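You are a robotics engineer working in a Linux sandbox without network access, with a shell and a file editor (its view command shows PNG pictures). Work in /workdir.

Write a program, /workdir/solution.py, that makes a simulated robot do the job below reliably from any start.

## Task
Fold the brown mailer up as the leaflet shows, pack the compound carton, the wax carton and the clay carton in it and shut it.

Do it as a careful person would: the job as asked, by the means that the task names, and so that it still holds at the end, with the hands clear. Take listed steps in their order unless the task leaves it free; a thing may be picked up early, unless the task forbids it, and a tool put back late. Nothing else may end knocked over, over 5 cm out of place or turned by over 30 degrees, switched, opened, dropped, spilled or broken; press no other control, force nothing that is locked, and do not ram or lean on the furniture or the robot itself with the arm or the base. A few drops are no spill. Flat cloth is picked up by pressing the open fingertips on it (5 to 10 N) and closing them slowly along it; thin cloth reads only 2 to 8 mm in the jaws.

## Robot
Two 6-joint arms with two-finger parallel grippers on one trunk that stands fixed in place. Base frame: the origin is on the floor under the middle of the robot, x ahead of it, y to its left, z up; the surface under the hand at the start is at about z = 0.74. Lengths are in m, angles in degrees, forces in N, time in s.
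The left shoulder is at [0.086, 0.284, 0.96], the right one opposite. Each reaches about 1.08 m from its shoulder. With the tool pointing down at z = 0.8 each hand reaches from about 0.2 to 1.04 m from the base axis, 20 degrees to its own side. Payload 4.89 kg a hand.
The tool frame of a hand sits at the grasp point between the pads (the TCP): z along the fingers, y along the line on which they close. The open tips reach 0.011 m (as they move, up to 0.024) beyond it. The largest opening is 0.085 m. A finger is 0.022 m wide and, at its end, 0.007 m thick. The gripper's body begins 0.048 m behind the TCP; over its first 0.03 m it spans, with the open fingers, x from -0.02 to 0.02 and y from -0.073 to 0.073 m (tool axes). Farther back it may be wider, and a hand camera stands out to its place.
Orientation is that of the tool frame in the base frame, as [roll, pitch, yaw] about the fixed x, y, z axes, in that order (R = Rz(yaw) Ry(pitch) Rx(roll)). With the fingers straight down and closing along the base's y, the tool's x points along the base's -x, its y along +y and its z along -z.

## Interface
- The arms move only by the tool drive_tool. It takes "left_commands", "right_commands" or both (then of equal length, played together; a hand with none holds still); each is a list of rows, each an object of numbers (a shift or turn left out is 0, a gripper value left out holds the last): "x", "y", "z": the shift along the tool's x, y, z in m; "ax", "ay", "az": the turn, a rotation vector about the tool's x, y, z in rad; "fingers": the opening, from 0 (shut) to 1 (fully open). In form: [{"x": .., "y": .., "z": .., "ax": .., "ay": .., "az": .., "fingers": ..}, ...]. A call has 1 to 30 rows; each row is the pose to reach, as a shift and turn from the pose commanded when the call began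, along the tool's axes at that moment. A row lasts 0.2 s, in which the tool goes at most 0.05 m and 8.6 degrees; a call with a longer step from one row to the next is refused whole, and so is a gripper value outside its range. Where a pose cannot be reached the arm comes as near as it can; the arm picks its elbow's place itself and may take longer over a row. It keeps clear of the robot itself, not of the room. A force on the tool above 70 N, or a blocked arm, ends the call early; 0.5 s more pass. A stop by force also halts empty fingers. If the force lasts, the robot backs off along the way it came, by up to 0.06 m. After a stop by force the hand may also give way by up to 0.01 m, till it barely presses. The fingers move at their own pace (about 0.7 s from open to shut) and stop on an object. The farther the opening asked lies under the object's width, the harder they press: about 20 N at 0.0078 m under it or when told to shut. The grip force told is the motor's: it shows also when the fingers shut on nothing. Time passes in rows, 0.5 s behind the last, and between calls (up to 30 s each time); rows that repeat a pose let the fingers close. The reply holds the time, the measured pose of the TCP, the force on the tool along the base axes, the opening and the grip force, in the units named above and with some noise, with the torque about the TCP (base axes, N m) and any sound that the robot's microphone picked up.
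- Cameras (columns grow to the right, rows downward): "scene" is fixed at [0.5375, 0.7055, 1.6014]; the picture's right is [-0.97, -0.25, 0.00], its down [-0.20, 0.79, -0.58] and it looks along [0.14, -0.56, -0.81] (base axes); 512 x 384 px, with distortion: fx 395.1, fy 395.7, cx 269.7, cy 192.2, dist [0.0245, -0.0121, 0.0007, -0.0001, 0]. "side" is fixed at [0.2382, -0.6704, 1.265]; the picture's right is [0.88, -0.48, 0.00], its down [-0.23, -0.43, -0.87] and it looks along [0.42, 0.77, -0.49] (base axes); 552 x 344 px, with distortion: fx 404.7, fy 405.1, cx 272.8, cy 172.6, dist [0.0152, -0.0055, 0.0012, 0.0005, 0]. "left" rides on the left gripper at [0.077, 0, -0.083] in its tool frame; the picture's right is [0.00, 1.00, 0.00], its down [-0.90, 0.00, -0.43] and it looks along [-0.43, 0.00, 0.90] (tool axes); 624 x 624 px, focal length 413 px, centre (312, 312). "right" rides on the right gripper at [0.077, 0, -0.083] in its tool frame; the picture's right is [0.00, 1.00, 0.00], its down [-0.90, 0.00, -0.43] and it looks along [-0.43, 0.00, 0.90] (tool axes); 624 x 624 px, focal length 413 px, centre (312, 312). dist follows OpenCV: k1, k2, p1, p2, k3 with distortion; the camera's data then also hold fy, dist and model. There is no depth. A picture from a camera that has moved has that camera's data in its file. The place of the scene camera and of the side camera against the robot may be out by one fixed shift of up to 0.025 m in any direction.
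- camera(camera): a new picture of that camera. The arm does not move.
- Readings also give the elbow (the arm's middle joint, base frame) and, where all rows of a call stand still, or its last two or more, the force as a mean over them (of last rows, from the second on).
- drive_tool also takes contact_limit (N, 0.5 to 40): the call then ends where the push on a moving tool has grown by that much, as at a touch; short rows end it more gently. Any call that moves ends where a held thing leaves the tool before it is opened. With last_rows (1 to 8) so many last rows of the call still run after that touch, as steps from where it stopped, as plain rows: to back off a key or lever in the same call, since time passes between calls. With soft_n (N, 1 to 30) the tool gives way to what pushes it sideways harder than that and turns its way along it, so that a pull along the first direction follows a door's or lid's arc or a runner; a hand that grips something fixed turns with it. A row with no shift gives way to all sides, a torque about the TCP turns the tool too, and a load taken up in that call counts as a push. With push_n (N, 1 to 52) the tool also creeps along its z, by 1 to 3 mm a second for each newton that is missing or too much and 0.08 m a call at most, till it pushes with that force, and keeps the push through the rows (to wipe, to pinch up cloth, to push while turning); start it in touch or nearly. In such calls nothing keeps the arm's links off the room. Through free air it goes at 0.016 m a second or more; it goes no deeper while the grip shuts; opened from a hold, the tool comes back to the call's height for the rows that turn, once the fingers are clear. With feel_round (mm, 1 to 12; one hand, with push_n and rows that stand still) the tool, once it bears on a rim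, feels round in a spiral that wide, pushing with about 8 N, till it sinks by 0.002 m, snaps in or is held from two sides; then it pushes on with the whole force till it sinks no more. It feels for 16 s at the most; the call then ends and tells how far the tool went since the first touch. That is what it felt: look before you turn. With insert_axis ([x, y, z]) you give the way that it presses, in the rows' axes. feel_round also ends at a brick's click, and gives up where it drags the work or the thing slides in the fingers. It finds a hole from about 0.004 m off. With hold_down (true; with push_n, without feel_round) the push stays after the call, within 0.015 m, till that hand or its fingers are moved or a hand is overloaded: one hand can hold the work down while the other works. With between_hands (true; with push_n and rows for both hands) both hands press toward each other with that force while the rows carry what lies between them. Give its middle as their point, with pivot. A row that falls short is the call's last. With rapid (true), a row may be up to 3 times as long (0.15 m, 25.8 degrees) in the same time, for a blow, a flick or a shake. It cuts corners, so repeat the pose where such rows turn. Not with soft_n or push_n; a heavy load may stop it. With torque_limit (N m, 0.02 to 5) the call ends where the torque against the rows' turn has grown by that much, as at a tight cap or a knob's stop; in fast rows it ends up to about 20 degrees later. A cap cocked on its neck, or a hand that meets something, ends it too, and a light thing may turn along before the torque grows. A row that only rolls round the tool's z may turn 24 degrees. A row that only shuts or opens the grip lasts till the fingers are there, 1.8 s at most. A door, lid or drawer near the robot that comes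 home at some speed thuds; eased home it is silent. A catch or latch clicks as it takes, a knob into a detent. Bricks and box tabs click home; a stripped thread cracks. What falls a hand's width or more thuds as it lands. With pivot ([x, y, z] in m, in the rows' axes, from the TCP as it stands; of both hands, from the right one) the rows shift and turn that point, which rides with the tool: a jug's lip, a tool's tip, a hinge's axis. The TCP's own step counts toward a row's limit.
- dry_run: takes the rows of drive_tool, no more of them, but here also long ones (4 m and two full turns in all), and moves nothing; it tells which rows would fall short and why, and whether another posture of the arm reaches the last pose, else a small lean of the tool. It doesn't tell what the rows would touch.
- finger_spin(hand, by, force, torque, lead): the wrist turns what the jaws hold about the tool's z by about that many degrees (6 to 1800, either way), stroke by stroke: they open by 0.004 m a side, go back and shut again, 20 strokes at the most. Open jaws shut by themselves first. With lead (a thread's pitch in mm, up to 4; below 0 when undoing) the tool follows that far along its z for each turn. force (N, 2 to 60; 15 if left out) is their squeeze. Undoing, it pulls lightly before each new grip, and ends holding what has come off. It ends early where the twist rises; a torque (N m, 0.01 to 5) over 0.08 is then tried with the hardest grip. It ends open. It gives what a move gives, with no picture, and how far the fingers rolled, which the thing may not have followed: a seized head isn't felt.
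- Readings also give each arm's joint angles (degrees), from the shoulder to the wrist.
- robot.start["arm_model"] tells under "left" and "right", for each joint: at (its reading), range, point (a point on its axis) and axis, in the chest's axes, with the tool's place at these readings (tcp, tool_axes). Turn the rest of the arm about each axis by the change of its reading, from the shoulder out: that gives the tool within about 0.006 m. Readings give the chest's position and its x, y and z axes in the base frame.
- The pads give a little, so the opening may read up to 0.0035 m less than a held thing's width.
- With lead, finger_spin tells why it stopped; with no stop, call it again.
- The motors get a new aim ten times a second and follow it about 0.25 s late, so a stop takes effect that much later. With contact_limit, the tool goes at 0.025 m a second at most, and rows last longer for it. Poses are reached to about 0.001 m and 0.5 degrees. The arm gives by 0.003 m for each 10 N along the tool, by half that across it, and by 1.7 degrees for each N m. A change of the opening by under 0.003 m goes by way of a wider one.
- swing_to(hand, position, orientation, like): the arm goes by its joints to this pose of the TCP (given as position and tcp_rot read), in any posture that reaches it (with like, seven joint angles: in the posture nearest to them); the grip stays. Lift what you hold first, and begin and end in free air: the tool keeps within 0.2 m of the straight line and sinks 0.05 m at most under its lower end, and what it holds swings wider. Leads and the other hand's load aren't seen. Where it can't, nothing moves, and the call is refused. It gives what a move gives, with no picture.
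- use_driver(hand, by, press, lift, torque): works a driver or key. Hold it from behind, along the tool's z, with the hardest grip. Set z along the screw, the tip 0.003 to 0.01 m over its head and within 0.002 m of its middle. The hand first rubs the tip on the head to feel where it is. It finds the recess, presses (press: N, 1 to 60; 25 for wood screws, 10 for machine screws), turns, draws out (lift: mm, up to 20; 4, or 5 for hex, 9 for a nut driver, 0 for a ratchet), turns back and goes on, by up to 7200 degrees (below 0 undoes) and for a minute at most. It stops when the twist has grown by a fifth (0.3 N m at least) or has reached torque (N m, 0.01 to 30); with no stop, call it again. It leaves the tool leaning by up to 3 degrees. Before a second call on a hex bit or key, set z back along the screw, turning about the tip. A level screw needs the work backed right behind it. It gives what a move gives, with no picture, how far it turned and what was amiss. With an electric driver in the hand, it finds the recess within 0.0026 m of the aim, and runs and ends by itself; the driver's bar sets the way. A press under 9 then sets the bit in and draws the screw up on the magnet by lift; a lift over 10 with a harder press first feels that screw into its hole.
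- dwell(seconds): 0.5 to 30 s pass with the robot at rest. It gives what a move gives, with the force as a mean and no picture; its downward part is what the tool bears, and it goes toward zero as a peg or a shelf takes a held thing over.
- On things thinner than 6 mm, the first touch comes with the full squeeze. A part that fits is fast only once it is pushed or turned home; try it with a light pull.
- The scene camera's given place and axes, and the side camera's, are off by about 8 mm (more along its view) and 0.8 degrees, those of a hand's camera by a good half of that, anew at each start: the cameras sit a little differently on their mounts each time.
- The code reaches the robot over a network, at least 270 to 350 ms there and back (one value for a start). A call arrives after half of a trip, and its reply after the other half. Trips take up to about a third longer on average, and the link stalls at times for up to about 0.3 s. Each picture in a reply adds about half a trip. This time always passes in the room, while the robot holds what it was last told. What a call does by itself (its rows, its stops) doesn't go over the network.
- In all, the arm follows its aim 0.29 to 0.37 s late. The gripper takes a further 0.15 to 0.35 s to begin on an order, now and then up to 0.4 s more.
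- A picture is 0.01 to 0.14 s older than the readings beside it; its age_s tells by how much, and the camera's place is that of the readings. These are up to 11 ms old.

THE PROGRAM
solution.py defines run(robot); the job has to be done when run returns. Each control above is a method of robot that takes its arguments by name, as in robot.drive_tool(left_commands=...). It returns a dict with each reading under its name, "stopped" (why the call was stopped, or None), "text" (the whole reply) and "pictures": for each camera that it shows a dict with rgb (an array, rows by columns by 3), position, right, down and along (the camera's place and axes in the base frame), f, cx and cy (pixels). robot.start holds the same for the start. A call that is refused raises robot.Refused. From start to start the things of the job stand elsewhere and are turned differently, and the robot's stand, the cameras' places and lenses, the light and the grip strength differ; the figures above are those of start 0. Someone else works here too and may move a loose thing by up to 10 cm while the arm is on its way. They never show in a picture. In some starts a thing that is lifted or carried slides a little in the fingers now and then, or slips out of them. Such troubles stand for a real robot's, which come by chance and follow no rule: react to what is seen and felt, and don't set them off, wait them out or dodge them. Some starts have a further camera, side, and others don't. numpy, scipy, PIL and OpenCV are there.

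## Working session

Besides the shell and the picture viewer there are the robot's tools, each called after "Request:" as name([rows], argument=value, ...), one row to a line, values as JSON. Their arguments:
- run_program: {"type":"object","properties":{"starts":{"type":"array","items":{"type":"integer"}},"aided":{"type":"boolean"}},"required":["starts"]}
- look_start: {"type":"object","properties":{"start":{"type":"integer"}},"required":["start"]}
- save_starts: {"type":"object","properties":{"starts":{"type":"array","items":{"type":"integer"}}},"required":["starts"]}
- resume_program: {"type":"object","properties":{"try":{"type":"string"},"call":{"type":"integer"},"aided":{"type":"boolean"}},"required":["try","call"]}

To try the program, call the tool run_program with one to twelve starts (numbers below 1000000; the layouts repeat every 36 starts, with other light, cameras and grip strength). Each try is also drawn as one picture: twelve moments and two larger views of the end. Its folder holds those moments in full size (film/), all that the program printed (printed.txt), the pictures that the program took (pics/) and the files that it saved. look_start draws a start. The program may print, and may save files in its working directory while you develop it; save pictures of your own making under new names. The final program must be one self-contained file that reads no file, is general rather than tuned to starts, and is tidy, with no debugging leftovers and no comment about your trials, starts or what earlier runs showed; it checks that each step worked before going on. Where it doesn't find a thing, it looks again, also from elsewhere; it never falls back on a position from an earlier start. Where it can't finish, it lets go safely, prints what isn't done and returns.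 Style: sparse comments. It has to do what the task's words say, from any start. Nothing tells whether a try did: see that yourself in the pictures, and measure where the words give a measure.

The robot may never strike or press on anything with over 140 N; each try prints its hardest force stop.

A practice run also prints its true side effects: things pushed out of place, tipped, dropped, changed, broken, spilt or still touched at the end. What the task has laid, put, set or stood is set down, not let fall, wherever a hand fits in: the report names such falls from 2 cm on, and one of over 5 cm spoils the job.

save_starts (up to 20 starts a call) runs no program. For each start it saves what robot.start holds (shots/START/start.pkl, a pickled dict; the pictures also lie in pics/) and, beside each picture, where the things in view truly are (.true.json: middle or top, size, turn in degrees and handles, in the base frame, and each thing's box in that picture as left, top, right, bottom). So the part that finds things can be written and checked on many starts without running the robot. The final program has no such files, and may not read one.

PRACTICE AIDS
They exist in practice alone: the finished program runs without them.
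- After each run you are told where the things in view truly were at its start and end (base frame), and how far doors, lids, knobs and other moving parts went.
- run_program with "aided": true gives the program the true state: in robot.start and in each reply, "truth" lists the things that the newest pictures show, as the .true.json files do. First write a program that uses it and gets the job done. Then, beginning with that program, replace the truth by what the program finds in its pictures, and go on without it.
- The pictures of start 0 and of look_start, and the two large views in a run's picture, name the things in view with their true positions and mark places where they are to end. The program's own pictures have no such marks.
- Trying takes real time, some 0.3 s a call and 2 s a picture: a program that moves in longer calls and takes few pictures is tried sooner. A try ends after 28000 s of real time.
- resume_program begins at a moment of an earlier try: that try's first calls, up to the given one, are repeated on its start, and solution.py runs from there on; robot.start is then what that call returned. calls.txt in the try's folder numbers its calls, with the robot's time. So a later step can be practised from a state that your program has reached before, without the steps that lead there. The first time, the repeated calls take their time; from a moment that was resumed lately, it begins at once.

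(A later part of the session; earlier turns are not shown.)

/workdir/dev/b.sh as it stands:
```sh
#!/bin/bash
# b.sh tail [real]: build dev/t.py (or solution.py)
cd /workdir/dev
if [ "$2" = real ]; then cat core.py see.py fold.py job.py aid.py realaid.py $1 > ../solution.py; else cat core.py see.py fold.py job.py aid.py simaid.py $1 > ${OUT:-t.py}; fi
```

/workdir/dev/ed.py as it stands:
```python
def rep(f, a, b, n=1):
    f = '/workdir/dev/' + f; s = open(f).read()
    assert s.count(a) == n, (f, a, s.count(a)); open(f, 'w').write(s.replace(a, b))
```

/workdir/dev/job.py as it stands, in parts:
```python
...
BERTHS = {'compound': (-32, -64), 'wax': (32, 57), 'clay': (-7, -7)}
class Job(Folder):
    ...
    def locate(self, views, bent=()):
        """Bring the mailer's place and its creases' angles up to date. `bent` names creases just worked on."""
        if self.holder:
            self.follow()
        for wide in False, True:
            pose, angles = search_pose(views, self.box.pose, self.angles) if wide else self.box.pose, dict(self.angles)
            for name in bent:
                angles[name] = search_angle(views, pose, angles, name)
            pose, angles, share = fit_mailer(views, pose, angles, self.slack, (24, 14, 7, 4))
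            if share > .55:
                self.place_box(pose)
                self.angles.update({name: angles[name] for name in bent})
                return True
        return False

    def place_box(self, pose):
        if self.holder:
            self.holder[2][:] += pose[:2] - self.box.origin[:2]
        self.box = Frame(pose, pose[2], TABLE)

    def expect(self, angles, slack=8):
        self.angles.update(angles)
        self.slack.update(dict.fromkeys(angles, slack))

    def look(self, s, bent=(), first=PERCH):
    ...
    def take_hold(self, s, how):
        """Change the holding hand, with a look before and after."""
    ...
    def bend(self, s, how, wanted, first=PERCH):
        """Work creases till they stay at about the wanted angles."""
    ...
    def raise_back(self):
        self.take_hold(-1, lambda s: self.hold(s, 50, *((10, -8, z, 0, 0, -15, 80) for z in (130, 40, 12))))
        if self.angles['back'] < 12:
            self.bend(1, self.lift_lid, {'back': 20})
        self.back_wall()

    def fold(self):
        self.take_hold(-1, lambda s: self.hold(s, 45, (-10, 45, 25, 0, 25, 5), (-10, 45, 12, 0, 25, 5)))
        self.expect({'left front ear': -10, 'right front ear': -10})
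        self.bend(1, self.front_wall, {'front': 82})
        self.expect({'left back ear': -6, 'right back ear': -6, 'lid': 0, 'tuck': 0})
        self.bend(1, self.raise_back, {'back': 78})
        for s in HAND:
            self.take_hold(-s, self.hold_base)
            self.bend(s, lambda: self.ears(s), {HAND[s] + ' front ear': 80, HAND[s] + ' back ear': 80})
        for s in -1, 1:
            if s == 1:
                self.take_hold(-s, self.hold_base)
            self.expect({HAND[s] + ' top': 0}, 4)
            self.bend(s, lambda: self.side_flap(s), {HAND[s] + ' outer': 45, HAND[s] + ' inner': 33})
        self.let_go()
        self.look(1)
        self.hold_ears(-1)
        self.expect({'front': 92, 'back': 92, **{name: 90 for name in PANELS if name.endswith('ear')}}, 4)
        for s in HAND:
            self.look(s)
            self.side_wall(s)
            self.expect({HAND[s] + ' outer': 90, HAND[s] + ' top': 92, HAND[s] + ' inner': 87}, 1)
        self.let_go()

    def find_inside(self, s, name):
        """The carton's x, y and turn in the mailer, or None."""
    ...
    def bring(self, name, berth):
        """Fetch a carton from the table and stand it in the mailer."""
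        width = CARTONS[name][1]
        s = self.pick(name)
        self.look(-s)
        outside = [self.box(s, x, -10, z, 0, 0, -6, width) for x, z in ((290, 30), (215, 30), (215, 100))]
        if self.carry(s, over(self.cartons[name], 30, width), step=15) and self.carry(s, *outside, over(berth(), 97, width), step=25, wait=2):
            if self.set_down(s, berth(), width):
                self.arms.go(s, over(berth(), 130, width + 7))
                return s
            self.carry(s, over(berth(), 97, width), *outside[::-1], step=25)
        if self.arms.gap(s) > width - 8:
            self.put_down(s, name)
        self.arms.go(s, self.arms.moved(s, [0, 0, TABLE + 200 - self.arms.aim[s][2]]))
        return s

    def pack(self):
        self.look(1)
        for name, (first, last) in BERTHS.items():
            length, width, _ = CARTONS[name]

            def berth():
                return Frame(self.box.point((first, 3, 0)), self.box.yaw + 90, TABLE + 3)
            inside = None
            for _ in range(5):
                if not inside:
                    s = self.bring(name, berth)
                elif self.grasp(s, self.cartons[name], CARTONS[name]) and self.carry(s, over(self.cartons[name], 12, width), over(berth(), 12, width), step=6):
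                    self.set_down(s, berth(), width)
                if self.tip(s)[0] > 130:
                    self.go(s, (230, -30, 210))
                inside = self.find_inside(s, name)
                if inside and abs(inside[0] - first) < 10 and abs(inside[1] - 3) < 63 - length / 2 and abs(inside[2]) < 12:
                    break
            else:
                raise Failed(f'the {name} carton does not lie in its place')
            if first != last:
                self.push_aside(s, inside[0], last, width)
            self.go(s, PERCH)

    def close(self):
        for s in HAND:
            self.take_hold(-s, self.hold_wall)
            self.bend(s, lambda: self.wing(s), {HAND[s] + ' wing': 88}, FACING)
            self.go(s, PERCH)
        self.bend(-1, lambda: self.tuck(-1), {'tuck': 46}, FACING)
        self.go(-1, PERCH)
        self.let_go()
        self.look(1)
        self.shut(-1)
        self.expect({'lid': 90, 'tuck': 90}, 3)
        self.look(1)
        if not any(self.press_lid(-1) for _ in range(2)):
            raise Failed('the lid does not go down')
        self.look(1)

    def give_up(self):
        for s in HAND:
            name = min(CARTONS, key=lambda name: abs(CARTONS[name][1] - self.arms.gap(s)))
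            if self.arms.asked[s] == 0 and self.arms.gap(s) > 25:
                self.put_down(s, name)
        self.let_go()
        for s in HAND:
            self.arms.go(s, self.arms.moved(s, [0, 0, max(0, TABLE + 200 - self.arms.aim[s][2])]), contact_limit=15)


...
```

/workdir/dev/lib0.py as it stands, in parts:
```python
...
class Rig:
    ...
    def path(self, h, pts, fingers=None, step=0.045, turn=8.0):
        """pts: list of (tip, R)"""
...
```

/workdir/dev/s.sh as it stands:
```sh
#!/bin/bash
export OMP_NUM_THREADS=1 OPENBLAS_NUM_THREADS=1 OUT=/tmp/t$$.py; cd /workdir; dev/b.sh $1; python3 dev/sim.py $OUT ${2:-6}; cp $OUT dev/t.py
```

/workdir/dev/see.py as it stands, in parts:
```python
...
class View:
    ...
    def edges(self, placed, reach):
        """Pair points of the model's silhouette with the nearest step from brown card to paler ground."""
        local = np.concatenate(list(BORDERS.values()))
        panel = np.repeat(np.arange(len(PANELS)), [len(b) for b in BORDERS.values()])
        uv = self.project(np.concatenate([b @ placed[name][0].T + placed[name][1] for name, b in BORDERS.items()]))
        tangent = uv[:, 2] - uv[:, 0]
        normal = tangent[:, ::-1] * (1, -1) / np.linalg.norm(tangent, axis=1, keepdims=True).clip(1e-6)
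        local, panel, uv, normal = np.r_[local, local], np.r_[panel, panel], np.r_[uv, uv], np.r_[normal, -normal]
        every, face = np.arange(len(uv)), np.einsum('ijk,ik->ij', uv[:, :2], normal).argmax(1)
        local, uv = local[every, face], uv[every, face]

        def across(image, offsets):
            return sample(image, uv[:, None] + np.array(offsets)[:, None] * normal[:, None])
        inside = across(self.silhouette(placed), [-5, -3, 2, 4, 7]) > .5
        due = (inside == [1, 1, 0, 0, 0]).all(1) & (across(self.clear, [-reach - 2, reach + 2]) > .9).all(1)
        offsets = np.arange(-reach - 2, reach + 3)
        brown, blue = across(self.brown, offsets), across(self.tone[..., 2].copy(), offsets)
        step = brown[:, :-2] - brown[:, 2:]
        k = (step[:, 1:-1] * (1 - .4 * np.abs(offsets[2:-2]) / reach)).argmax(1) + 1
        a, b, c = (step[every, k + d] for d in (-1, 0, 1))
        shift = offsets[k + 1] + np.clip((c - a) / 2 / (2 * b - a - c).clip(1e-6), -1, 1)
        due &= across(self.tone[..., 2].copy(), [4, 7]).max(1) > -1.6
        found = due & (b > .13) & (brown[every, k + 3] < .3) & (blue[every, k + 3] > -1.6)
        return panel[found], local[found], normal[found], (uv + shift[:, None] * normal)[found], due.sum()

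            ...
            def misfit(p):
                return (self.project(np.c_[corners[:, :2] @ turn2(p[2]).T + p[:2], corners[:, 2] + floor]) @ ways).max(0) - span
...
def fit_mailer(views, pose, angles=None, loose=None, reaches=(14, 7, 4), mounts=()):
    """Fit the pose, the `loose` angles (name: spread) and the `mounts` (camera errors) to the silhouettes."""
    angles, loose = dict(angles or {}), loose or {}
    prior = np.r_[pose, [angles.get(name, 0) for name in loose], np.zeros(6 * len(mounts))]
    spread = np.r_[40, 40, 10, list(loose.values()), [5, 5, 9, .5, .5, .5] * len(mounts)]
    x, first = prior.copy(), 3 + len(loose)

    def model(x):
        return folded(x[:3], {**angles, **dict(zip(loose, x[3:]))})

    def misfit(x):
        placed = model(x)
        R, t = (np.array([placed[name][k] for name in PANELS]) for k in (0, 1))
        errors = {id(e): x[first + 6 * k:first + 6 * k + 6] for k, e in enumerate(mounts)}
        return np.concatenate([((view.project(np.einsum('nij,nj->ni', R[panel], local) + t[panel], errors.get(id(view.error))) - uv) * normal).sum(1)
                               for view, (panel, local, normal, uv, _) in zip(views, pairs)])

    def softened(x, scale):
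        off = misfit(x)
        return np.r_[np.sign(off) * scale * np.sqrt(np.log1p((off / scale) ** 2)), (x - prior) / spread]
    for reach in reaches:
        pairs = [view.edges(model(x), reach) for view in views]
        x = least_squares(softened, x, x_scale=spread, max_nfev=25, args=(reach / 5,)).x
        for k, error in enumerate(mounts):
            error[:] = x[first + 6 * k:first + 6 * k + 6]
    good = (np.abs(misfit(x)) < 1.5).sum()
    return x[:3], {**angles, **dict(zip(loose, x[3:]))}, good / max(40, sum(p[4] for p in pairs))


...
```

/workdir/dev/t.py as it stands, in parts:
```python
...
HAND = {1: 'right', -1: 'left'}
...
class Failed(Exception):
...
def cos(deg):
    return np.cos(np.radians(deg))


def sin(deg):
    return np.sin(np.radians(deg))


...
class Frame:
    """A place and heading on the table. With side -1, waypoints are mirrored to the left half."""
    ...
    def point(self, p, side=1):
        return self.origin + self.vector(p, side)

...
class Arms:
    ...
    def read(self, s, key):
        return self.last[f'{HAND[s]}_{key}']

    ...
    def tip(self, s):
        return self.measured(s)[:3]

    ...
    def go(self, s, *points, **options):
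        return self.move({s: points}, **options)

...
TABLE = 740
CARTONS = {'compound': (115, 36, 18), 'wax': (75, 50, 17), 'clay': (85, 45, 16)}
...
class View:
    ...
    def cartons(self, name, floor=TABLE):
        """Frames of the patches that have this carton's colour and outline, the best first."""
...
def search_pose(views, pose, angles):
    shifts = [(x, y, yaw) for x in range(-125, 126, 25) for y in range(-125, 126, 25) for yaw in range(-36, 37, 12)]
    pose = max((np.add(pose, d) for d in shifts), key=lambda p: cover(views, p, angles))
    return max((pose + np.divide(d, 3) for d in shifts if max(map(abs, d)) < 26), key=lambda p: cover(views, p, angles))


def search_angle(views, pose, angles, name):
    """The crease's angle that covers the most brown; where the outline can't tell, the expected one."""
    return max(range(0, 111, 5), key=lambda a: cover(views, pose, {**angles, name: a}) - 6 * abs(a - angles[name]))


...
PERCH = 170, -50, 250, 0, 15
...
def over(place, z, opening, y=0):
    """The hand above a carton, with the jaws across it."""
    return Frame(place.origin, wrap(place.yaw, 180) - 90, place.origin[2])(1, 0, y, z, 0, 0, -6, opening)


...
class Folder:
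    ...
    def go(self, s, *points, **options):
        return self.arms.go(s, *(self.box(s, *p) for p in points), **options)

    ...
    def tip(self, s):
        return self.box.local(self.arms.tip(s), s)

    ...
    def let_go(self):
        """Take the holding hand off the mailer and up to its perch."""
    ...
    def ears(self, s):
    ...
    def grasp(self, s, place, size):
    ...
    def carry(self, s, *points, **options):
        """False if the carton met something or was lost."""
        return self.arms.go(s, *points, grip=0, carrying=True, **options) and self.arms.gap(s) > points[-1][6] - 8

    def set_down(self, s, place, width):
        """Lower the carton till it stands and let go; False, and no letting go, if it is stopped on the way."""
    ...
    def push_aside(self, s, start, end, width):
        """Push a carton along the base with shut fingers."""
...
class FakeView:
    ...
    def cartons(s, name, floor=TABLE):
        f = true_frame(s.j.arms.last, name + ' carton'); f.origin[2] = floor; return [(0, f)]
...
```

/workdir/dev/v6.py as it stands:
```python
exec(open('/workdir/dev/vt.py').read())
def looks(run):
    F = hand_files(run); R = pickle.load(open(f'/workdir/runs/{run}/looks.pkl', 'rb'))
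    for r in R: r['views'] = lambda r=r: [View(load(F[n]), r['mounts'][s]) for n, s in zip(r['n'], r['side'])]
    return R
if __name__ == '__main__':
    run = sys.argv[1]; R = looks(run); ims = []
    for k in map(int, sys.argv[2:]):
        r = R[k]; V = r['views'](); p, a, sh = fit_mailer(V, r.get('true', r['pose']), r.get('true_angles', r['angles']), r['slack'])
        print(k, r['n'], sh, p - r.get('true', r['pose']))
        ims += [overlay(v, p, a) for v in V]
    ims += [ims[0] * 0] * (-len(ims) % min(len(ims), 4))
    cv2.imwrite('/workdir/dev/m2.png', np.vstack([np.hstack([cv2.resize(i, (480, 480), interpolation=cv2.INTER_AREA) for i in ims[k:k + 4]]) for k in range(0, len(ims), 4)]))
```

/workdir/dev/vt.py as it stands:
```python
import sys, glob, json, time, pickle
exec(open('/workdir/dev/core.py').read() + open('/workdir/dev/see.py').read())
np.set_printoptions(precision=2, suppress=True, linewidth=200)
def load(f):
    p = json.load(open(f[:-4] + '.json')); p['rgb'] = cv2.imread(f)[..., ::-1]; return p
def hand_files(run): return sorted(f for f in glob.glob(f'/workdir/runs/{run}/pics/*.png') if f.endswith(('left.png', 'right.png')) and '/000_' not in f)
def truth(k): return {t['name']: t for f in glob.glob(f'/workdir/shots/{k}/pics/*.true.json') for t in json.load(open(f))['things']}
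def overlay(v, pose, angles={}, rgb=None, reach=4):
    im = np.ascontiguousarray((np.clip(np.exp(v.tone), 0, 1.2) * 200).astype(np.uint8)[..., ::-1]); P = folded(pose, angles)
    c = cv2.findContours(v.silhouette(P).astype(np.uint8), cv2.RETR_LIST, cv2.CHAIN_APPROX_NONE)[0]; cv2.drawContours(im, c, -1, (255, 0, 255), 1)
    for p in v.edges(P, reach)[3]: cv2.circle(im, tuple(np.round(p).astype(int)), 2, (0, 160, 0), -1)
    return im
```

View /workdir/dev/m2.png

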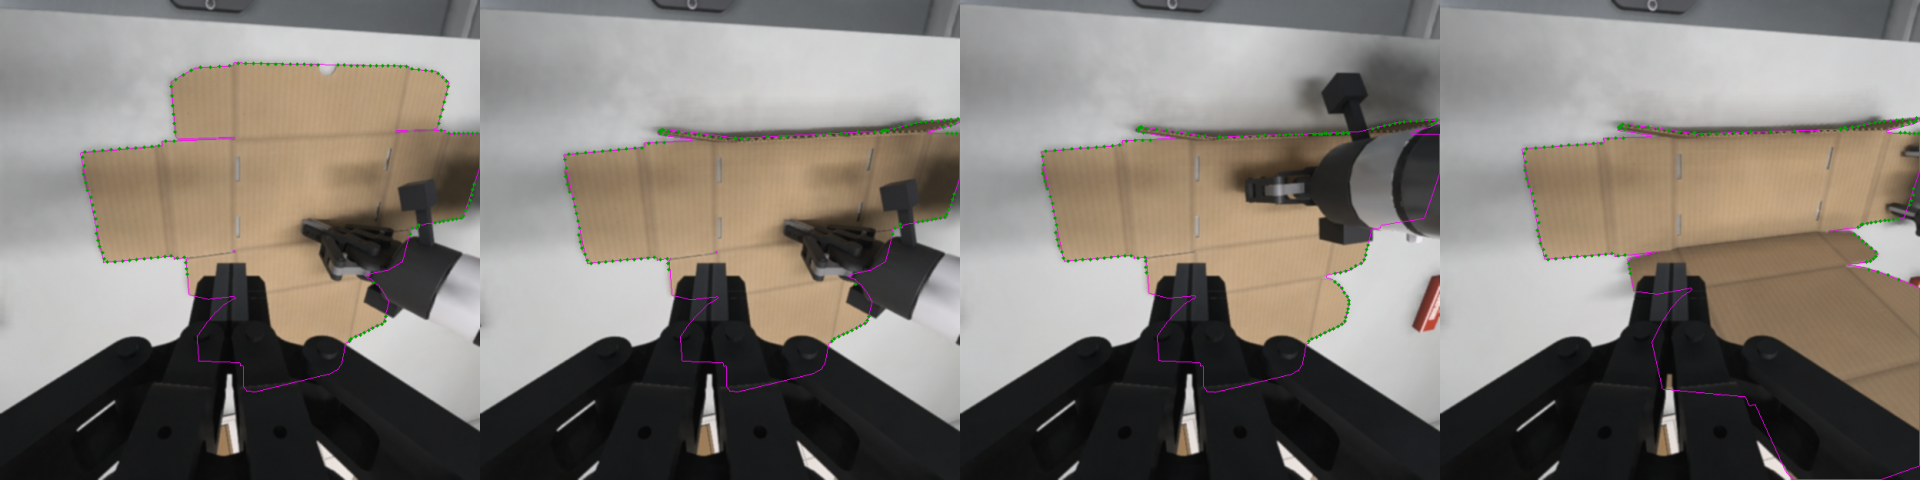

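```bash
cd /workdir/dev; cat > /tmp/e.py <<'E'
import sys; sys.path.insert(0,'/workdir/dev')
from ed import rep
rep('see.py', """        due &= across(self.tone[..., 2].copy(), [4, 7]).max(1) > -1.6
""", """        due &= across(self.tone[..., 2].copy(), [4, 7]).max(1) > -1.6
        due &= np.isin(every, np.unique(np.where(due[:, None], uv // 8, -1), axis=0, return_index=True)[1])
""")
rep('see.py', "good = (np.abs(misfit(x)) < 1.5).sum()", "good = (np.abs(misfit(x)) < 2).sum()")
E
python3 /tmp/e.py; cat > v8.py <<'E'
exec(open('/workdir/dev/v6.py').read().split("if __name__")[0])
rng = np.random.default_rng(0)
for run in sys.argv[1:]:
    R = looks(run); out = []; wrong = []
    for k, r in enumerate(R):
        if 'true' not in r: continue
        V = r['views']()
        A = dict(r['angles'])
        if A['back'] > 100: A['back'] = 79
        for h in HAND.values():
            if A[h + ' outer'] > 60 and A[h + ' top'] < 50: A[h + ' outer'] = 45
            if A[h + ' inner'] > 50 and A[h + ' top'] < 50: A[h + ' inner'] = 33
        A['front'] = min(A['front'], 91)
        p, a, sh = fit_mailer(V, r['pose'] if k > 4 else r['true'], A, r['slack'], (24, 14, 7, 4))
        e = p - r['true']
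        out.append(f"{sh:.2f}" + (f"{e.round(1)}" if np.abs(e[:2]).max() > 3 or abs(e[2]) > 1.5 else ''))
        for _ in range(2):
            d = rng.uniform(15, 70); t = rng.uniform(0, 360)
            p, a, sh = fit_mailer(V, r['true'] + (d * cos(t), d * sin(t), rng.normal(0, 6)), A, r['slack'], (24, 14, 7, 4)); e = p - r['true']
            if np.abs(e[:2]).max() > 4 or abs(e[2]) > 2: wrong.append((round(sh, 2), k, e.round().tolist()))
    print(run, ' '.join(out)); print('   wrong', len(wrong), [(float(a), b, c) for a, b, c in sorted(wrong)[::-1][:6]])
E
python3 v8.py 026_start18 026_start33 026_start29 026_start5 026_start10 026_start14
```

```text
026_start18 0.98 0.92 0.87 0.71 0.86 0.72 0.71 0.76 0.79 0.67 0.82 0.88 0.77
   wrong 6 [(0.29, 7, [-8.0, 77.0, 3.0]), (0.23, 10, [-14.0, -9.0, 4.0]), (0.2, 2, [14.0, 1.0, -4.0]), (0.11, 5, [-10.0, 56.0, 1.0]), (0.08, 5, [-71.0, -5.0, 3.0]), (0.04, 12, [7.0, -44.0, 18.0])]
026_start33 0.98 0.99 0.96 0.99 0.99 0.98 0.99 0.98 0.93 0.82 0.77 0.89 0.72 0.75 0.87 0.84 0.82
   wrong 12 [(0.18, 14, [21.0, -16.0, -13.0]), (0.17, 14, [2.0, -7.0, -0.0]), (0.15, 16, [35.0, -21.0, -10.0]), (0.13, 16, [69.0, -0.0, -0.0]), (0.12, 11, [56.0, -0.0, -0.0]), (0.1, 12, [52.0, -2.0, -4.0])]
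026_start29 0.93 0.78 0.81 0.90 0.81 0.87 0.95 0.81 0.80 0.90 0.91 0.88 0.84 0.91 0.88 0.90 0.93 0.86 0.77 0.86 0.92 0.90 0.97 1.00 1.00 1.00 1.00 1.00 0.96 0.95 1.00 0.96 0.92 0.94 1.00 0.96 1.00
   wrong 35 [(0.7, 16, [-16.0, -35.0, 1.0]), (0.6, 10, [1.0, -16.0, -0.0]), (0.58, 16, [-16.0, -9.0, 0.0]), (0.52, 24, [-16.0, -2.0, -0.0]), (0.5, 18, [1.0, 19.0, 0.0]), (0.47, 29, [2.0, 46.0, 0.0])]
026_start5 0.96 0.96 0.95 0.89 0.78 0.80 0.89 0.76 0.77 0.87 0.92 0.85 0.87 0.52[-9.   0.2 -1.1] 0.88 0.91 0.96 0.91 0.87 0.91 0.92 0.96 0.96 1.00 1.00 1.00 1.00 1.00 0.95 0.95 1.00 0.96 0.97 0.98 1.00 0.95 1.00
   wrong 33 [(0.62, 19, [-14.0, -3.0, 1.0]), (0.58, 20, [-14.0, -3.0, 1.0]), (0.47, 36, [1.0, -57.0, 0.0]), (0.46, 31, [1.0, -63.0, 1.0]), (0.46, 19, [-2.0, 12.0, -5.0]), (0.45, 33, [72.0, -1.0, -2.0])]
026_start10 0.96 0.96 0.96 0.93 0.81 0.84 0.95 0.78 0.75 0.91 0.91 0.90 0.92 0.92 0.85 0.91 0.96 0.93 0.91 0.91 0.96 0.92 0.97 1.00 1.00 1.00 1.00 1.00 0.96 0.94 1.00 0.98 0.88 0.95 1.00 0.96 1.00
   wrong 32 [(0.53, 36, [-0.0, -19.0, 0.0]), (0.51, 31, [6.0, -0.0, 0.0]), (0.47, 23, [1.0, -24.0, 0.0]), (0.44, 21, [0.0, -21.0, 1.0]), (0.44, 15, [-10.0, 4.0, -2.0]), (0.43, 27, [50.0, 0.0, 0.0])]
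026_start14 0.95 0.96 0.94 0.94 0.94 0.91 0.80 0.85 0.93 0.80 0.79 0.90 0.92 0.88 0.90 0.90 0.89 0.90 0.95 0.93 0.91 0.96 0.98 0.95 0.93 0.99 0.99 1.00 1.00 1.00 0.96 0.95 1.00 0.95 0.94 0.95 1.00 0.96 1.00
   wrong 29 [(0.73, 18, [-13.0, -35.0, 1.0]), (0.58, 37, [3.0, 79.0, -0.0]), (0.51, 32, [1.0, -57.0, 0.0]), (0.47, 35, [73.0, -3.0, -3.0]), (0.46, 28, [1.0, -63.0, 0.0]), (0.46, 25, [-16.0, 0.0, -0.0])]
```

```bash
cd /workdir/dev; grep LOOK ../runs/026_start5/log.txt | cut -c1-160 | sed -n 11,16p; python3 - <<'E'
import sys
exec(open('/workdir/dev/v6.py').read().split("if __name__")[0])
R=looks('026_start5')
for k in (12,13,14): print(k,R[k]['n'],R[k]['pose']-R[k]['true'],{n:round(a) for n,a in R[k]['angles'].items()},R[k]['bent'])
R=looks('026_start29')
print(R[16]['n'],R[16]['bent'])
E
python3 v6.py 026_start29 15 16 18 20
```

```text
  296 LOOK [21] [0.87] 0.1s prior [ 0.  -0.9  0.5] err [ 0.1 -1.2  0.5] {'B': (79, 146)} 
  312 LOOK [22] [0.46, 0.51] 1.2s prior [-0.2 -1.4  0.5] err [-0.2 -1.4  0.5] {'B': (146, 78)} BAD
  342 LOOK [23] [0.52, 0.52] 1.4s prior [-0.3  0.2  0. ] err [-0.3  0.2  0. ] {'rfe': (80, 81), 'rbe': (80, 79)} BAD
  352 LOOK [24] [0.9] 0.2s prior [-0. -0.  0.] err [-0.9 -2.2  0.6]  
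  369 LOOK [25] [0.87] 0.1s prior [-0.9 -2.2  0.6] err [-1.  -2.   0.6]  
  397 LOOK [26] [0.92] 0.1s prior [-0.5 -2.  -0.4] err [ 1.3 -1.9 -0.4] {'lfe': (77, 81), 'lbe': (80, 78)} 
12 [23] [0.24 0.3  0.  ] {'front': 83, 'back': 78, 'lid': 0, 'tuck': 0, 'right front ear': 80, 'right back ear': 80, 'right wing': 0, 'right outer': 0, 'right top': 0, 'right inner': 0, 'left front ear': -12, 'left back ear': -7, 'left wing': 0, 'left outer': 0, 'left top': 0, 'left inner': 0} ['right front ear', 'right back ear']
13 [24] [-0.  0.  0.] {'front': 83, 'back': 78, 'lid': 0, 'tuck': 0, 'right front ear': 80, 'right back ear': 80, 'right wing': 0, 'right outer': 0, 'right top': 0, 'right inner': 0, 'left front ear': -12, 'left back ear': -7, 'left wing': 0, 'left outer': 0, 'left top': 0, 'left inner': 0} []
14 [25] [-2.18  0.89  0.6 ] {'front': 74, 'back': 71, 'lid': 0, 'tuck': 0, 'right front ear': 79, 'right back ear': 78, 'right wing': 0, 'right outer': 0, 'right top': 0, 'right inner': 0, 'left front ear': -11, 'left back ear': -9, 'left wing': 0, 'left outer': 0, 'left top': 0, 'left inner': 0} []
[26] ['left outer', 'left inner']
15 [25] 0.8981481481481481 [-1.73 -0.68  0.5 ]
16 [26] 0.7123287671232876 [-1.69 -0.78  0.51]
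18 [28] 0.8367346938775511 [ 0.51 -1.21  0.4 ]
20 [30] 0.925 [ 0.82 -1.19  0.49]
```

View /workdir/dev/m2.png

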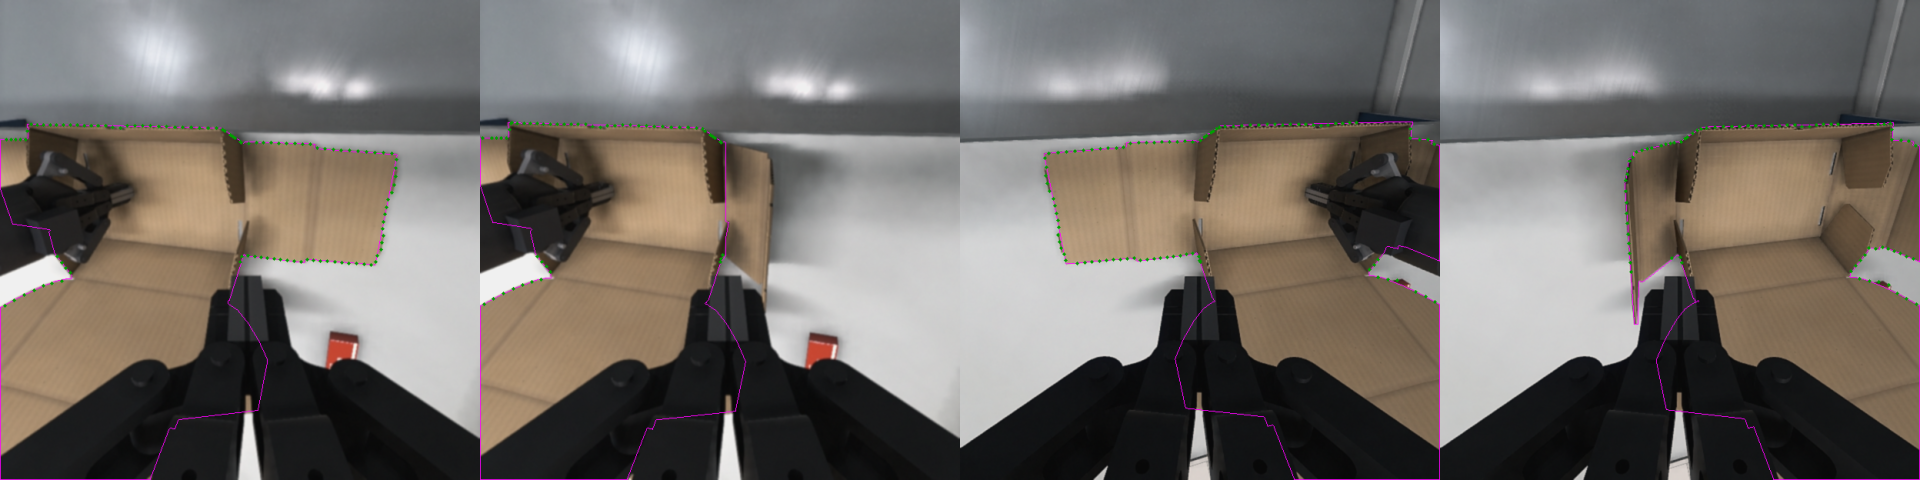

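```bash
cd /workdir; grep -B3 -A6 "stop " runs/026_start29/log.txt | cut -c1-200 | head -50; grep -B3 -A6 "stop " runs/026_start10/log.txt | cut -c1-200 | head -40; for k in 5 10 14; do grep -E "inside|pushed|more|pressed  l\(-?[0-9] |aside|set  " runs/026_start$k/log.txt | cut -c1-150; done
```

```text
   39 set      l(-390 201 5.5) f(0.1 0.0 0.1) g36.2 |  | off [1. 1.] -0
   66 set      l(-407 -0 299.8) f(0.3 1.1 0.2) r(312 -265 5.1) f(0.6 0.0 0.0) g50.1 |  | off [1. 1.] -0
  573 pushed   r(104 -8 5.2) f(4.4 -8.3 37.3) g9.1 | rT94 rI86 | off [-1.  0.] -0 heard=click, click
  609 pushed   l(-102 -7 5.2) f(-3.3 -6.8 37.4) g9.3 | lT94 lI86 | off [3. 2.] 0 tilt1 heard=click, click
  649 set      l(-31 4 6.8) f(0.4 0.8 1.5) g36.1 |  | off [1. 1.] -1
  656 inside compound -32 2 -0 l(-1 -11 209.6) f(0.0 -0.8 0.5) |  | off [1. 1.] -1
  664 aside    l(-31 1 9.0) f(0.3 0.3 0.3) |  | off [1. 1.] -1
  695 set      r(31 4 7.1) f(-0.6 0.5 0.9) g50.2 |  | off [-1.  2.] -1
  701 inside wax 33 6 1 |  | off [-1.  2.] -1
  709 aside    r(19 2 10.0) f(-0.0 -0.1 0.4) |  | off [-1.  2.] -1
  741 set      l(-170 -50 250.0) f(0.1 1.3 0.6) r(-7 3 7.2) f(0.7 -0.0 0.3) g44.9 |  | off [-1.  1.] -1
  748 inside clay -7 4 0 r(-0 -12 211.8) f(0.5 -0.7 0.4) |  | off [-1.  1.] -1
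  915 pressed  l(-1 -52 74.3) f(-1.3 -1.7 6.9) |  | off [0. 0.] -0
   42 set      r(486 325 5.6) f(0.1 -0.2 0.8) g49.9 |  | off [-1.  0.] -0
   60 set      r(193 314 30.3) f(-0.7 0.5 0.1) |  | off [-1.  0.] -0 STOP stopped in row 1 (right hand): the held thing left the tool;
   82 set      r(188 384 6.0) f(-0.2 0.2 1.0) g44.8 |  | off [-1.  0.] -0
  585 pushed   r(105 -9 5.3) f(5.0 -6.9 38.6) g9.2 | rT94 rI86 | off [0. 1.] -0 tilt1 heard=click, click
  621 pushed   l(-105 -7 5.3) f(-4.2 -5.9 37.8) g9.2 | lT94 lI86 | off [0. 1.] -0 tilt1 heard=click, click
  661 set      l(-32 2 5.7) f(0.0 0.0 0.0) g35.7 |  | off [ 1. -1.] -0
  668 inside compound -34 3 -0 |  | off [ 1. -1.] -0
  676 aside    l(-34 3 9.7) f(-0.1 -0.2 0.0) |  | off [ 1. -1.] -0
  707 set      r(32 2 5.4) f(0.1 -0.6 0.8) g49.8 |  | off [ 0. -1.] 0
  714 inside wax 32 2 1 |  | off [ 0. -1.] 0
  721 aside    r(18 6 10.1) f(-0.1 0.1 -0.1) |  | off [ 0. -1.] 0
  753 set      l(-170 -50 250.1) f(-0.3 0.9 0.2) r(-9 4 7.1) f(-0.6 0.4 0.0) g45.1 |  | off [ 0. -1.] 0
  759 inside clay -8 5 1 |  | off [ 0. -1.] 0
  926 pressed  l(2 -52 74.2) f(-1.0 -1.3 6.7) |  | off [1. 0.] -0
   40 set      l(-296 -245 4.0) f(-0.7 -0.5 1.3) g35.8 |  | off [-0. -0.] 1
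   65 set      l(9 -382 299.8) f(-0.3 1.1 0.7) r(268 322 4.2) f(0.3 -0.6 0.6) g44.9 |  | off [-0. -0.] 1
  630 pushed   r(105 -8 5.2) f(4.3 -5.9 38.8) g9.8 | rT93 rI88 | off [-0.  0.] -0 tilt1 heard=click, click
  669 pushed   l(-105 -8 5.2) f(-4.3 -10.0 37.9) g9.2 | lT94 lI86 | off [ 0. -0.] -0 tilt1 heard=click, click
  711 set      l(-31 3 7.2) f(0.5 0.4 0.6) g35.7 r(171 -51 250.5) f(0.4 -0.4 1.2) |  | off [-0. -1.] 0
  717 inside compound -33 3 -0 |  | off [-0. -1.] 0
  725 aside    l(-32 3 9.7) f(0.1 -0.2 0.0) |  | off [-0. -1.] 0
  756 set      r(33 4 7.4) f(-0.0 0.2 0.7) g50.2 |  | off [-1. -1.] 0
  763 inside wax 34 3 0 |  | off [-1. -1.] 0
  770 aside    r(18 3 8.7) f(-0.2 0.0 -0.2) |  | off [-1. -1.] 0
  801 set      l(-170 -50 250.4) f(-0.7 -0.4 -0.6) r(-6 4 6.9) f(0.5 0.8 0.8) g45.2 |  | off [-1. -1.] 0
  807 inside clay -6 4 -0 |  | off [-1. -1.] 0
  974 pressed  l(1 -52 74.4) f(-0.9 -1.6 6.4) |  | off [-1. -1.] 0
```

```bash
cd /workdir; head -32 runs/026_start29/log.txt | cut -c1-220; echo; head -24 runs/026_start10/log.txt | cut -c1-220; grep -n "left the tool" runs/026_start*/calls.txt | cut -c1-260 | head -20; ls runs/026_start29
```

```text
   16 SPOT [0, 1, 2, 3, 4, 5] compound [758.4 110.7  55.5] err [ 0.4 -1.3  0.5] wax [ 730.1 -516.  -262.1] err [ 1.1 -1.  -0.1] clay [ 894.2 -516.    -4. ] err [ 1.2 -1.   0. ]
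   16 survey   |  | off [-0. -1.] 0
   24 SPOT [6] compound [756.9 110.4  55.1] err [-1.1 -1.6  0.1]
   24 carton compound l(-249 -162 188.4) f(-0.5 0.9 0.2) |  | off [-0. -1.] 0
   31 grasp    l(-244 -165 4.2) f(-0.2 -0.3 0.2) g36.1 |  | off [-0. -1.] 0
   31 park compound [872. 242.] spare 10 l(-244 -165 4.2) f(-0.2 -0.3 0.2) g36.1 |  | off [-0. -1.] 0
   39 set      l(-416 -138 4.2) f(0.5 0.1 0.1) g36.1 r(255 -122 300.3) f(1.3 -0.8 -0.5) |  | off [-0. -1.] 0
   55 pressed  l(-113 -30 3.7) f(-1.0 -4.3 9.6) r(112 79 3.9) f(0.0 0.6 7.8) |  | off [-0. -1.] 0
   64 slid     l(-111 -27 3.9) f(2.0 5.1 9.2) r(112 80 4.0) f(-0.1 1.3 11.8) |  | off [17. 33.] -4
   68 LOOK [7, 8] [0.86] 0.1s prior [-14.3 -34.1   4.1] err [1.  0.1 0.3]  
   79 pressed  l(-124 -5 3.7) f(-4.3 0.2 9.4) r(120 57 3.6) f(0.7 0.0 10.7) |  | off [-2. -0.] -0
   88 slid     l(-120 -4 3.6) f(4.1 4.3 11.1) r(121 57 3.9) f(0.5 1.0 10.0) |  | off [23. 25.] -4
   92 LOOK [9, 10] [0.75] 0.1s prior [-21.5 -26.1   4.1] err [0.6 0.2 0.5]  
  103 pressed  l(-125 15 3.5) f(-0.9 -4.6 11.8) r(126 34 3.5) f(3.4 -3.3 11.0) |  | off [-1. -0.] -0
  110 slid     l(-123 19 3.6) f(4.9 5.0 13.1) r(125 35 3.8) f(0.7 0.4 11.4) | lT1 | off [19. 17.] -4
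  114 LOOK [11, 12] [0.73] 0.1s prior [-17.7 -17.8   2.6] err [ 1.1 -0.8 -0.5]  
  118 LOOK [13] [0.88] 0.0s prior [ 1.1 -0.8 -0.5] err [ 1.  -0.1 -0.5]  
  128 hold     l(9 48 3.9) f(6.8 -1.4 44.5) |  | off [-1.  0.] 0
  131 LOOK [14] [0.75] 0.0s prior [ 0.7 -0.2 -0.5] err [ 0.8  0.2 -0.5]  
  142 edge     r(40 -155 -0.1) f(1.0 -9.9 0.9) | F-1 | off [-1. -0.] 1
  144 lift20   r(40 -151 25.6) f(0.7 -9.8 -1.1) | F19 | off [-1. -0.] 1
  147 lift40   r(40 -138 49.4) f(0.9 -9.3 2.7) | F40 | off [-1. -0.] 1
  150 lift60   r(40 -116 67.6) f(1.5 -6.5 5.2) | F62 | off [-1. -0.] 1
  152 lift80   r(40 -89 76.1) f(1.1 -3.8 7.5) | F84 | off [-1. -0.] 1
  154 lifted   r(41 -143 73.6) f(0.3 -0.5 0.4) | F41 | off [-1. -0.] 1
  160 f135     r(39 -33 50.6) f(0.2 -3.0 0.1) | F133 | off [-1. -0.] 1
  162 f145     r(39 -25 43.9) f(1.5 -6.4 4.2) | F141 lfe-11 rfe-11 | off [-1. -0.] 1
  164 f155     r(39 -20 36.8) f(1.8 -11.5 7.8) | F148 lfe-30 rfe-30 | off [-1. -0.] 1
  167 done     r(48 -120 69.9) f(-1.6 0.2 0.5) | F82 lfe-12 rfe-12 | off [-1.  1.] 1
  170 LOOK [15] [0.83] 0.1s prior [ 0.1  0.3 -0.5] err [ 0.4  0.2 -0.4] {'F': (81, 82)} 
  179 LOOK [16] [0.92] 0.1s prior [ 0.4  0.2 -0.4] err [ 0.4  0.3 -0.4]  
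  190 hold     l(-10 -7 4.2) f(-0.8 7.1 49.4) g84.5 |  | off [ 0. -1.] 0

   15 SPOT [0, 1, 2, 3, 4, 5] compound [600.8 528.2  -9.7] err [0.8 1.2 0.3] wax [ 562.9 -305.    70.8] err [ 0.9 -0.  -0.2] clay [ 728.  -180.4   -6.1] err [-0.   0.6 -0.1]
   15 survey   |  | off [-1.  0.] -0
   27 SPOT [6] wax [ 561.6 -305.8   71.3] err [-0.4 -0.8  0.3]
   27 carton wax |  | off [-1.  0.] -0
   34 grasp    r(391 258 5.2) f(-0.1 0.1 0.1) g49.9 |  | off [-1.  0.] -0
   34 park wax [ 560. -422.] spare 10 r(391 258 5.2) f(-0.1 0.1 0.1) g49.9 |  | off [-1.  0.] -0
   42 set      r(486 325 5.6) f(0.1 -0.2 0.8) g49.9 |  | off [-1.  0.] -0
   51 SPOT [7] clay [ 727.3 -181.8 -185.7] err [-0.7 -0.8  0.3]
   51 carton clay |  | off [-1.  0.] -0
   58 grasp    r(193 316 4.4) f(-0.1 0.1 0.0) g45.0 |  | off [-1.  0.] -0
   58 park clay [ 784. -222.] spare 10 r(193 316 4.4) f(-0.1 0.1 0.0) g45.0 |  | off [-1.  0.] -0
   60 set      r(193 314 30.3) f(-0.7 0.5 0.1) |  | off [-1.  0.] -0 STOP stopped in row 1 (right hand): the held thing left the tool;
   68 SPOT [8] clay [ 726.1 -181.1   -5.8] err [-0.9 -1.1  0.2]
   68 carton clay |  | off [-1.  0.] -0
   74 grasp    r(192 314 5.7) f(-0.1 -0.1 0.2) g44.8 |  | off [-1.  0.] -0
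   74 park clay [ 784. -222.] spare 10 r(192 314 5.7) f(-0.1 -0.1 0.2) g44.8 |  | off [-1.  0.] -0
   82 set      r(188 384 6.0) f(-0.2 0.2 1.0) g44.8 |  | off [-1.  0.] -0
   97 pressed  l(-111 -33 4.1) f(2.2 -4.4 12.7) r(112 81 3.6) f(2.7 -3.5 11.5) |  | off [-1.  0.] -0
  103 slid     l(-114 -30 3.6) f(-6.1 1.2 12.3) r(110 83 3.9) f(0.1 -1.0 10.4) |  | off [-34.   5.] -8
  108 LOOK [9, 10] [0.91] 0.1s prior [33.6 -1.2  7.5] err [ 0.3 -0.8  0.2]  
  119 pressed  l(-121 -6 3.6) f(-0.4 4.4 11.7) r(120 59 3.7) f(1.7 1.9 10.5) |  | off [-0.  1.] -0
  124 slid     l(-123 -6 4.0) f(-7.6 2.9 14.2) r(121 58 3.9) f(-0.1 -1.0 10.9) |  | off [-25.   1.] -5
  129 LOOK [11, 12] [0.93] 0.1s prior [24.3  1.9  4.9] err [-0.7 -0.3 -0. ]  
  140 pressed  l(-125 16 3.6) f(-0.8 -5.2 14.0) r(124 34 3.8) f(-1.9 -1.0 9.3) |  | off [1. 0.] 0
calls.txt
film
film.png
log.txt
looks.pkl
pics
printed.txt
solution.py
```

```bash
cd /workdir/dev; cat > /tmp/e.py <<'E'
import sys; sys.path.insert(0,'/workdir/dev')
from ed import rep
s=open('job.py').read()
a=s.index("        for wide in False, True:"); b=s.index("    def place_box")
s=s[:a]+"""        fits = []
        for effort in range(3):
            pose, angles = search_pose(views, self.box.pose, self.angles) if effort == 2 else self.box.pose, dict(self.angles)
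            for name in [*bent, *(wall for wall in ('back', 'front') if effort and self.slack.get(wall, 0) > 4)]:
                angles[name] = search_angle(views, pose, angles, name)
            pose, angles, share = fit_mailer(views, pose, angles, self.slack, (24, 14, 7, 4))
            fits.append((share - .04 * effort, pose, angles))
            if share > .8:
                break
        share, pose, angles = max(fits, key=lambda fit: fit[0])
        if share > .58:
            self.place_box(pose)
            self.angles.update({name: angles[name] for name in bent})
        return share > .58

"""+s[b:]
open('job.py','w').write(s)
rep('job.py', """        if self.angles['back'] < 12:
            self.bend(1, self.lift_lid, {'back': 20})""", """        if self.angles['back'] < 9:
            self.bend(1, self.lift_lid, {'back': 14})""")
rep('job.py', """            self.take_hold(-s, self.hold_base)
            self.bend(s, lambda: self.ears(s)""", """            self.take_hold(-s, self.hold_base)
            self.expect({'front': 74, 'back': 71})
            self.bend(s, lambda: self.ears(s)""")
rep('job.py', """HAND[s] + ' inner': 87}, 1)
        self.let_go()
""", """HAND[s] + ' inner': 87}, 1)
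        self.expect({'front': 90, 'back': 90}, 1)
        self.let_go()
""")
rep('job.py', """        \"\"\"Fetch a carton from the table and stand it in the mailer.\"\"\"
""", """        \"\"\"Fetch a carton from the table and stand it in the mailer. Gives the hand, and whether it got there.\"\"\"
""")
rep('job.py', """                self.arms.go(s, over(berth(), 130, width + 7))
                return s
""", """                self.arms.go(s, over(berth(), 130, width + 7))
                return s, True
""")
rep('job.py', """TABLE + 200 - self.arms.aim[s][2]]))
        return s
""", """TABLE + 200 - self.arms.aim[s][2]]))
        return s, False
""")
rep('job.py', """                if not inside:
                    s = self.bring(name, berth)
                elif self.grasp(s, self.cartons[name], CARTONS[name]) and self.carry(s, over(self.cartons[name], 12, width), over(berth(), 12, width), step=6):
                    self.set_down(s, berth(), width)
""", """                if inside:
                    placed = self.grasp(s, self.cartons[name], CARTONS[name]) and self.carry(s, over(self.cartons[name], 12, width), over(berth(), 12, width), step=6)
                    self.set_down(s, berth(), width)
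                else:
                    s, placed = self.bring(name, berth)
""")
E
python3 /tmp/e.py; grep -n "def pack" -A32 job.py
```

```text
264:    def pack(self):
265-        self.look(1)
266-        for name, (first, last) in BERTHS.items():
267-            length, width, _ = CARTONS[name]
268-
269-            def berth():
270-                return Frame(self.box.point((first, 3, 0)), self.box.yaw + 90, TABLE + 3)
271-            inside = None
272-            for _ in range(5):
273-                if inside:
274-                    placed = self.grasp(s, self.cartons[name], CARTONS[name]) and self.carry(s, over(self.cartons[name], 12, width), over(berth(), 12, width), step=6)
275-                    self.set_down(s, berth(), width)
276-                else:
277-                    s, placed = self.bring(name, berth)
278-                if self.tip(s)[0] > 130:
279-                    self.go(s, (230, -30, 210))
280-                inside = self.find_inside(s, name)
281-                if inside and abs(inside[0] - first) < 10 and abs(inside[1] - 3) < 63 - length / 2 and abs(inside[2]) < 12:
282-                    break
283-            else:
284-                raise Failed(f'the {name} carton does not lie in its place')
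285-            if first != last:
286-                self.push_aside(s, inside[0], last, width)
287-            self.go(s, PERCH)
288-
289-    def close(self):
290-        for s in HAND:
291-            self.take_hold(-s, self.hold_wall)
292-            self.bend(s, lambda: self.wing(s), {HAND[s] + ' wing': 88}, FACING)
293-            self.go(s, PERCH)
294-        self.bend(-1, lambda: self.tuck(-1), {'tuck': 46}, FACING)
295-        self.go(-1, PERCH)
296-        self.let_go()
```

```bash
cd /workdir/dev; cat > /tmp/e.py <<'E'
import sys; sys.path.insert(0,'/workdir/dev')
from ed import rep
s=open('job.py').read()
a=s.index("    def pack(self):"); b=s.index("    def close(self):")
s=s[:a]+'''    def straighten(self, s, name, berth):
        """Grip a carton again inside the mailer and stand it in its berth."""
        place, width = self.cartons[name], CARTONS[name][1]
        if not self.grasp(s, place, CARTONS[name]):
            return False
        arrived = self.carry(s, over(place, 12, width), over(berth, 12, width), step=6)
        return self.set_down(s, berth if arrived else place, width) and arrived

    def stow(self, name, first, last):
        """The hand fits in only near the middle: set the carton down at x = first and push it on to x = last."""
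        def berth():
            return Frame(self.box.point((first, 3, 0)), self.box.yaw + 90, TABLE + 3)
        (length, width, _), inside = CARTONS[name], None
        for _ in range(6):
            if inside:
                placed = self.straighten(s, name, berth())
            else:
                s, placed = self.bring(name, berth)
            if self.tip(s)[0] > 130:
                self.go(s, (230, -30, 210))
            inside = self.find_inside(s, name)
            if inside:
                x, y, turn = inside
                if abs(x) > 45 or placed and abs(x - first) < 10 and abs(y - 3) < 63 - length / 2 and abs(turn) < 12:
                    if abs(x) <= 45 and first != last:
                        self.push_aside(s, x, last, width)
                    return self.go(s, PERCH)
        raise Failed(f'the {name} carton does not lie in its place')

    def pack(self):
        self.look(1)
        for name, berth in BERTHS.items():
            self.stow(name, *berth)

'''+s[b:]
open('job.py','w').write(s)
rep('job.py', """            raise Failed('the lid does not go down')
        self.look(1)
""", """            raise Failed('the lid does not go down')
        self.look(1, ['lid'])
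        if self.angles['lid'] < 80:
            raise Failed('the lid does not stay down')
""")
rep('job.py', "self.arms.asked[s] == 0 and", "self.arms.asked[s] <= 0 and")
E
python3 /tmp/e.py; (MU_CARD=0.4 EDGE=0.5 ./s.sh nil.py 29 > /tmp/s29.txt 2>&1; grep -E '!!|EXC|Not done|inside|aside|pressed' /tmp/s29.txt | cut -c1-200 | tail -20); ./b.sh nil.py real
```

```text
   34 pressed  l(-113 -28 3.6) f(-0.3 -2.7 16.7) r(112 79 3.6) f(2.0 -2.1 16.3) |  | off [0. 0.] 0  T l:compoundcarton=10 r:rightbackear=15 l:leftouterwall=17
   50 pressed  l(-122 -1 3.7) f(-0.8 -2.4 16.8) r(122 52 3.7) f(2.0 -2.7 16.4) |  | off [0. 0.] 0  T l:leftouterwall=17 r:rightouterwall=17
   65 pressed  l(-125 20 3.6) f(-1.8 -2.5 17.0) r(125 31 3.6) f(2.1 -3.2 16.6) |  | off [0. 0.] 0  T l:leftouterwall=13 r:rightouterwall=14
      !! 359.1 right hand body geom 1 touches right wall top 2.2N
      !! 381.5 left hand body geom 1 touches left wall top 5.3N
  413 inside compound -32 3 0 |  | off [0. 0.] 0  T l:compoundcarton=10
  418 aside    l(-32 3 9.0) f(0.2 -0.0 0.1) |  | off [0. 0.] 0  T l*:compoundcarton=1
  445 inside wax 32 3 0 |  | off [0. 0.] 0  T r:waxcarton=10
  449 aside    r(18 3 9.0) f(-0.2 -0.0 0.1) |  | off [0. 0.] 0  T r*:waxcarton=1
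  477 inside clay -7 3 0 |  | off [0. 0.] 0  T r:claycarton=10 r*:compoundcarton=0 r*:waxcarton=0
  590 pressed  l(0 -52 72.8) f(-1.9 -1.6 9.0) |  | off [0. 0.] 0  T l:lid=4
```

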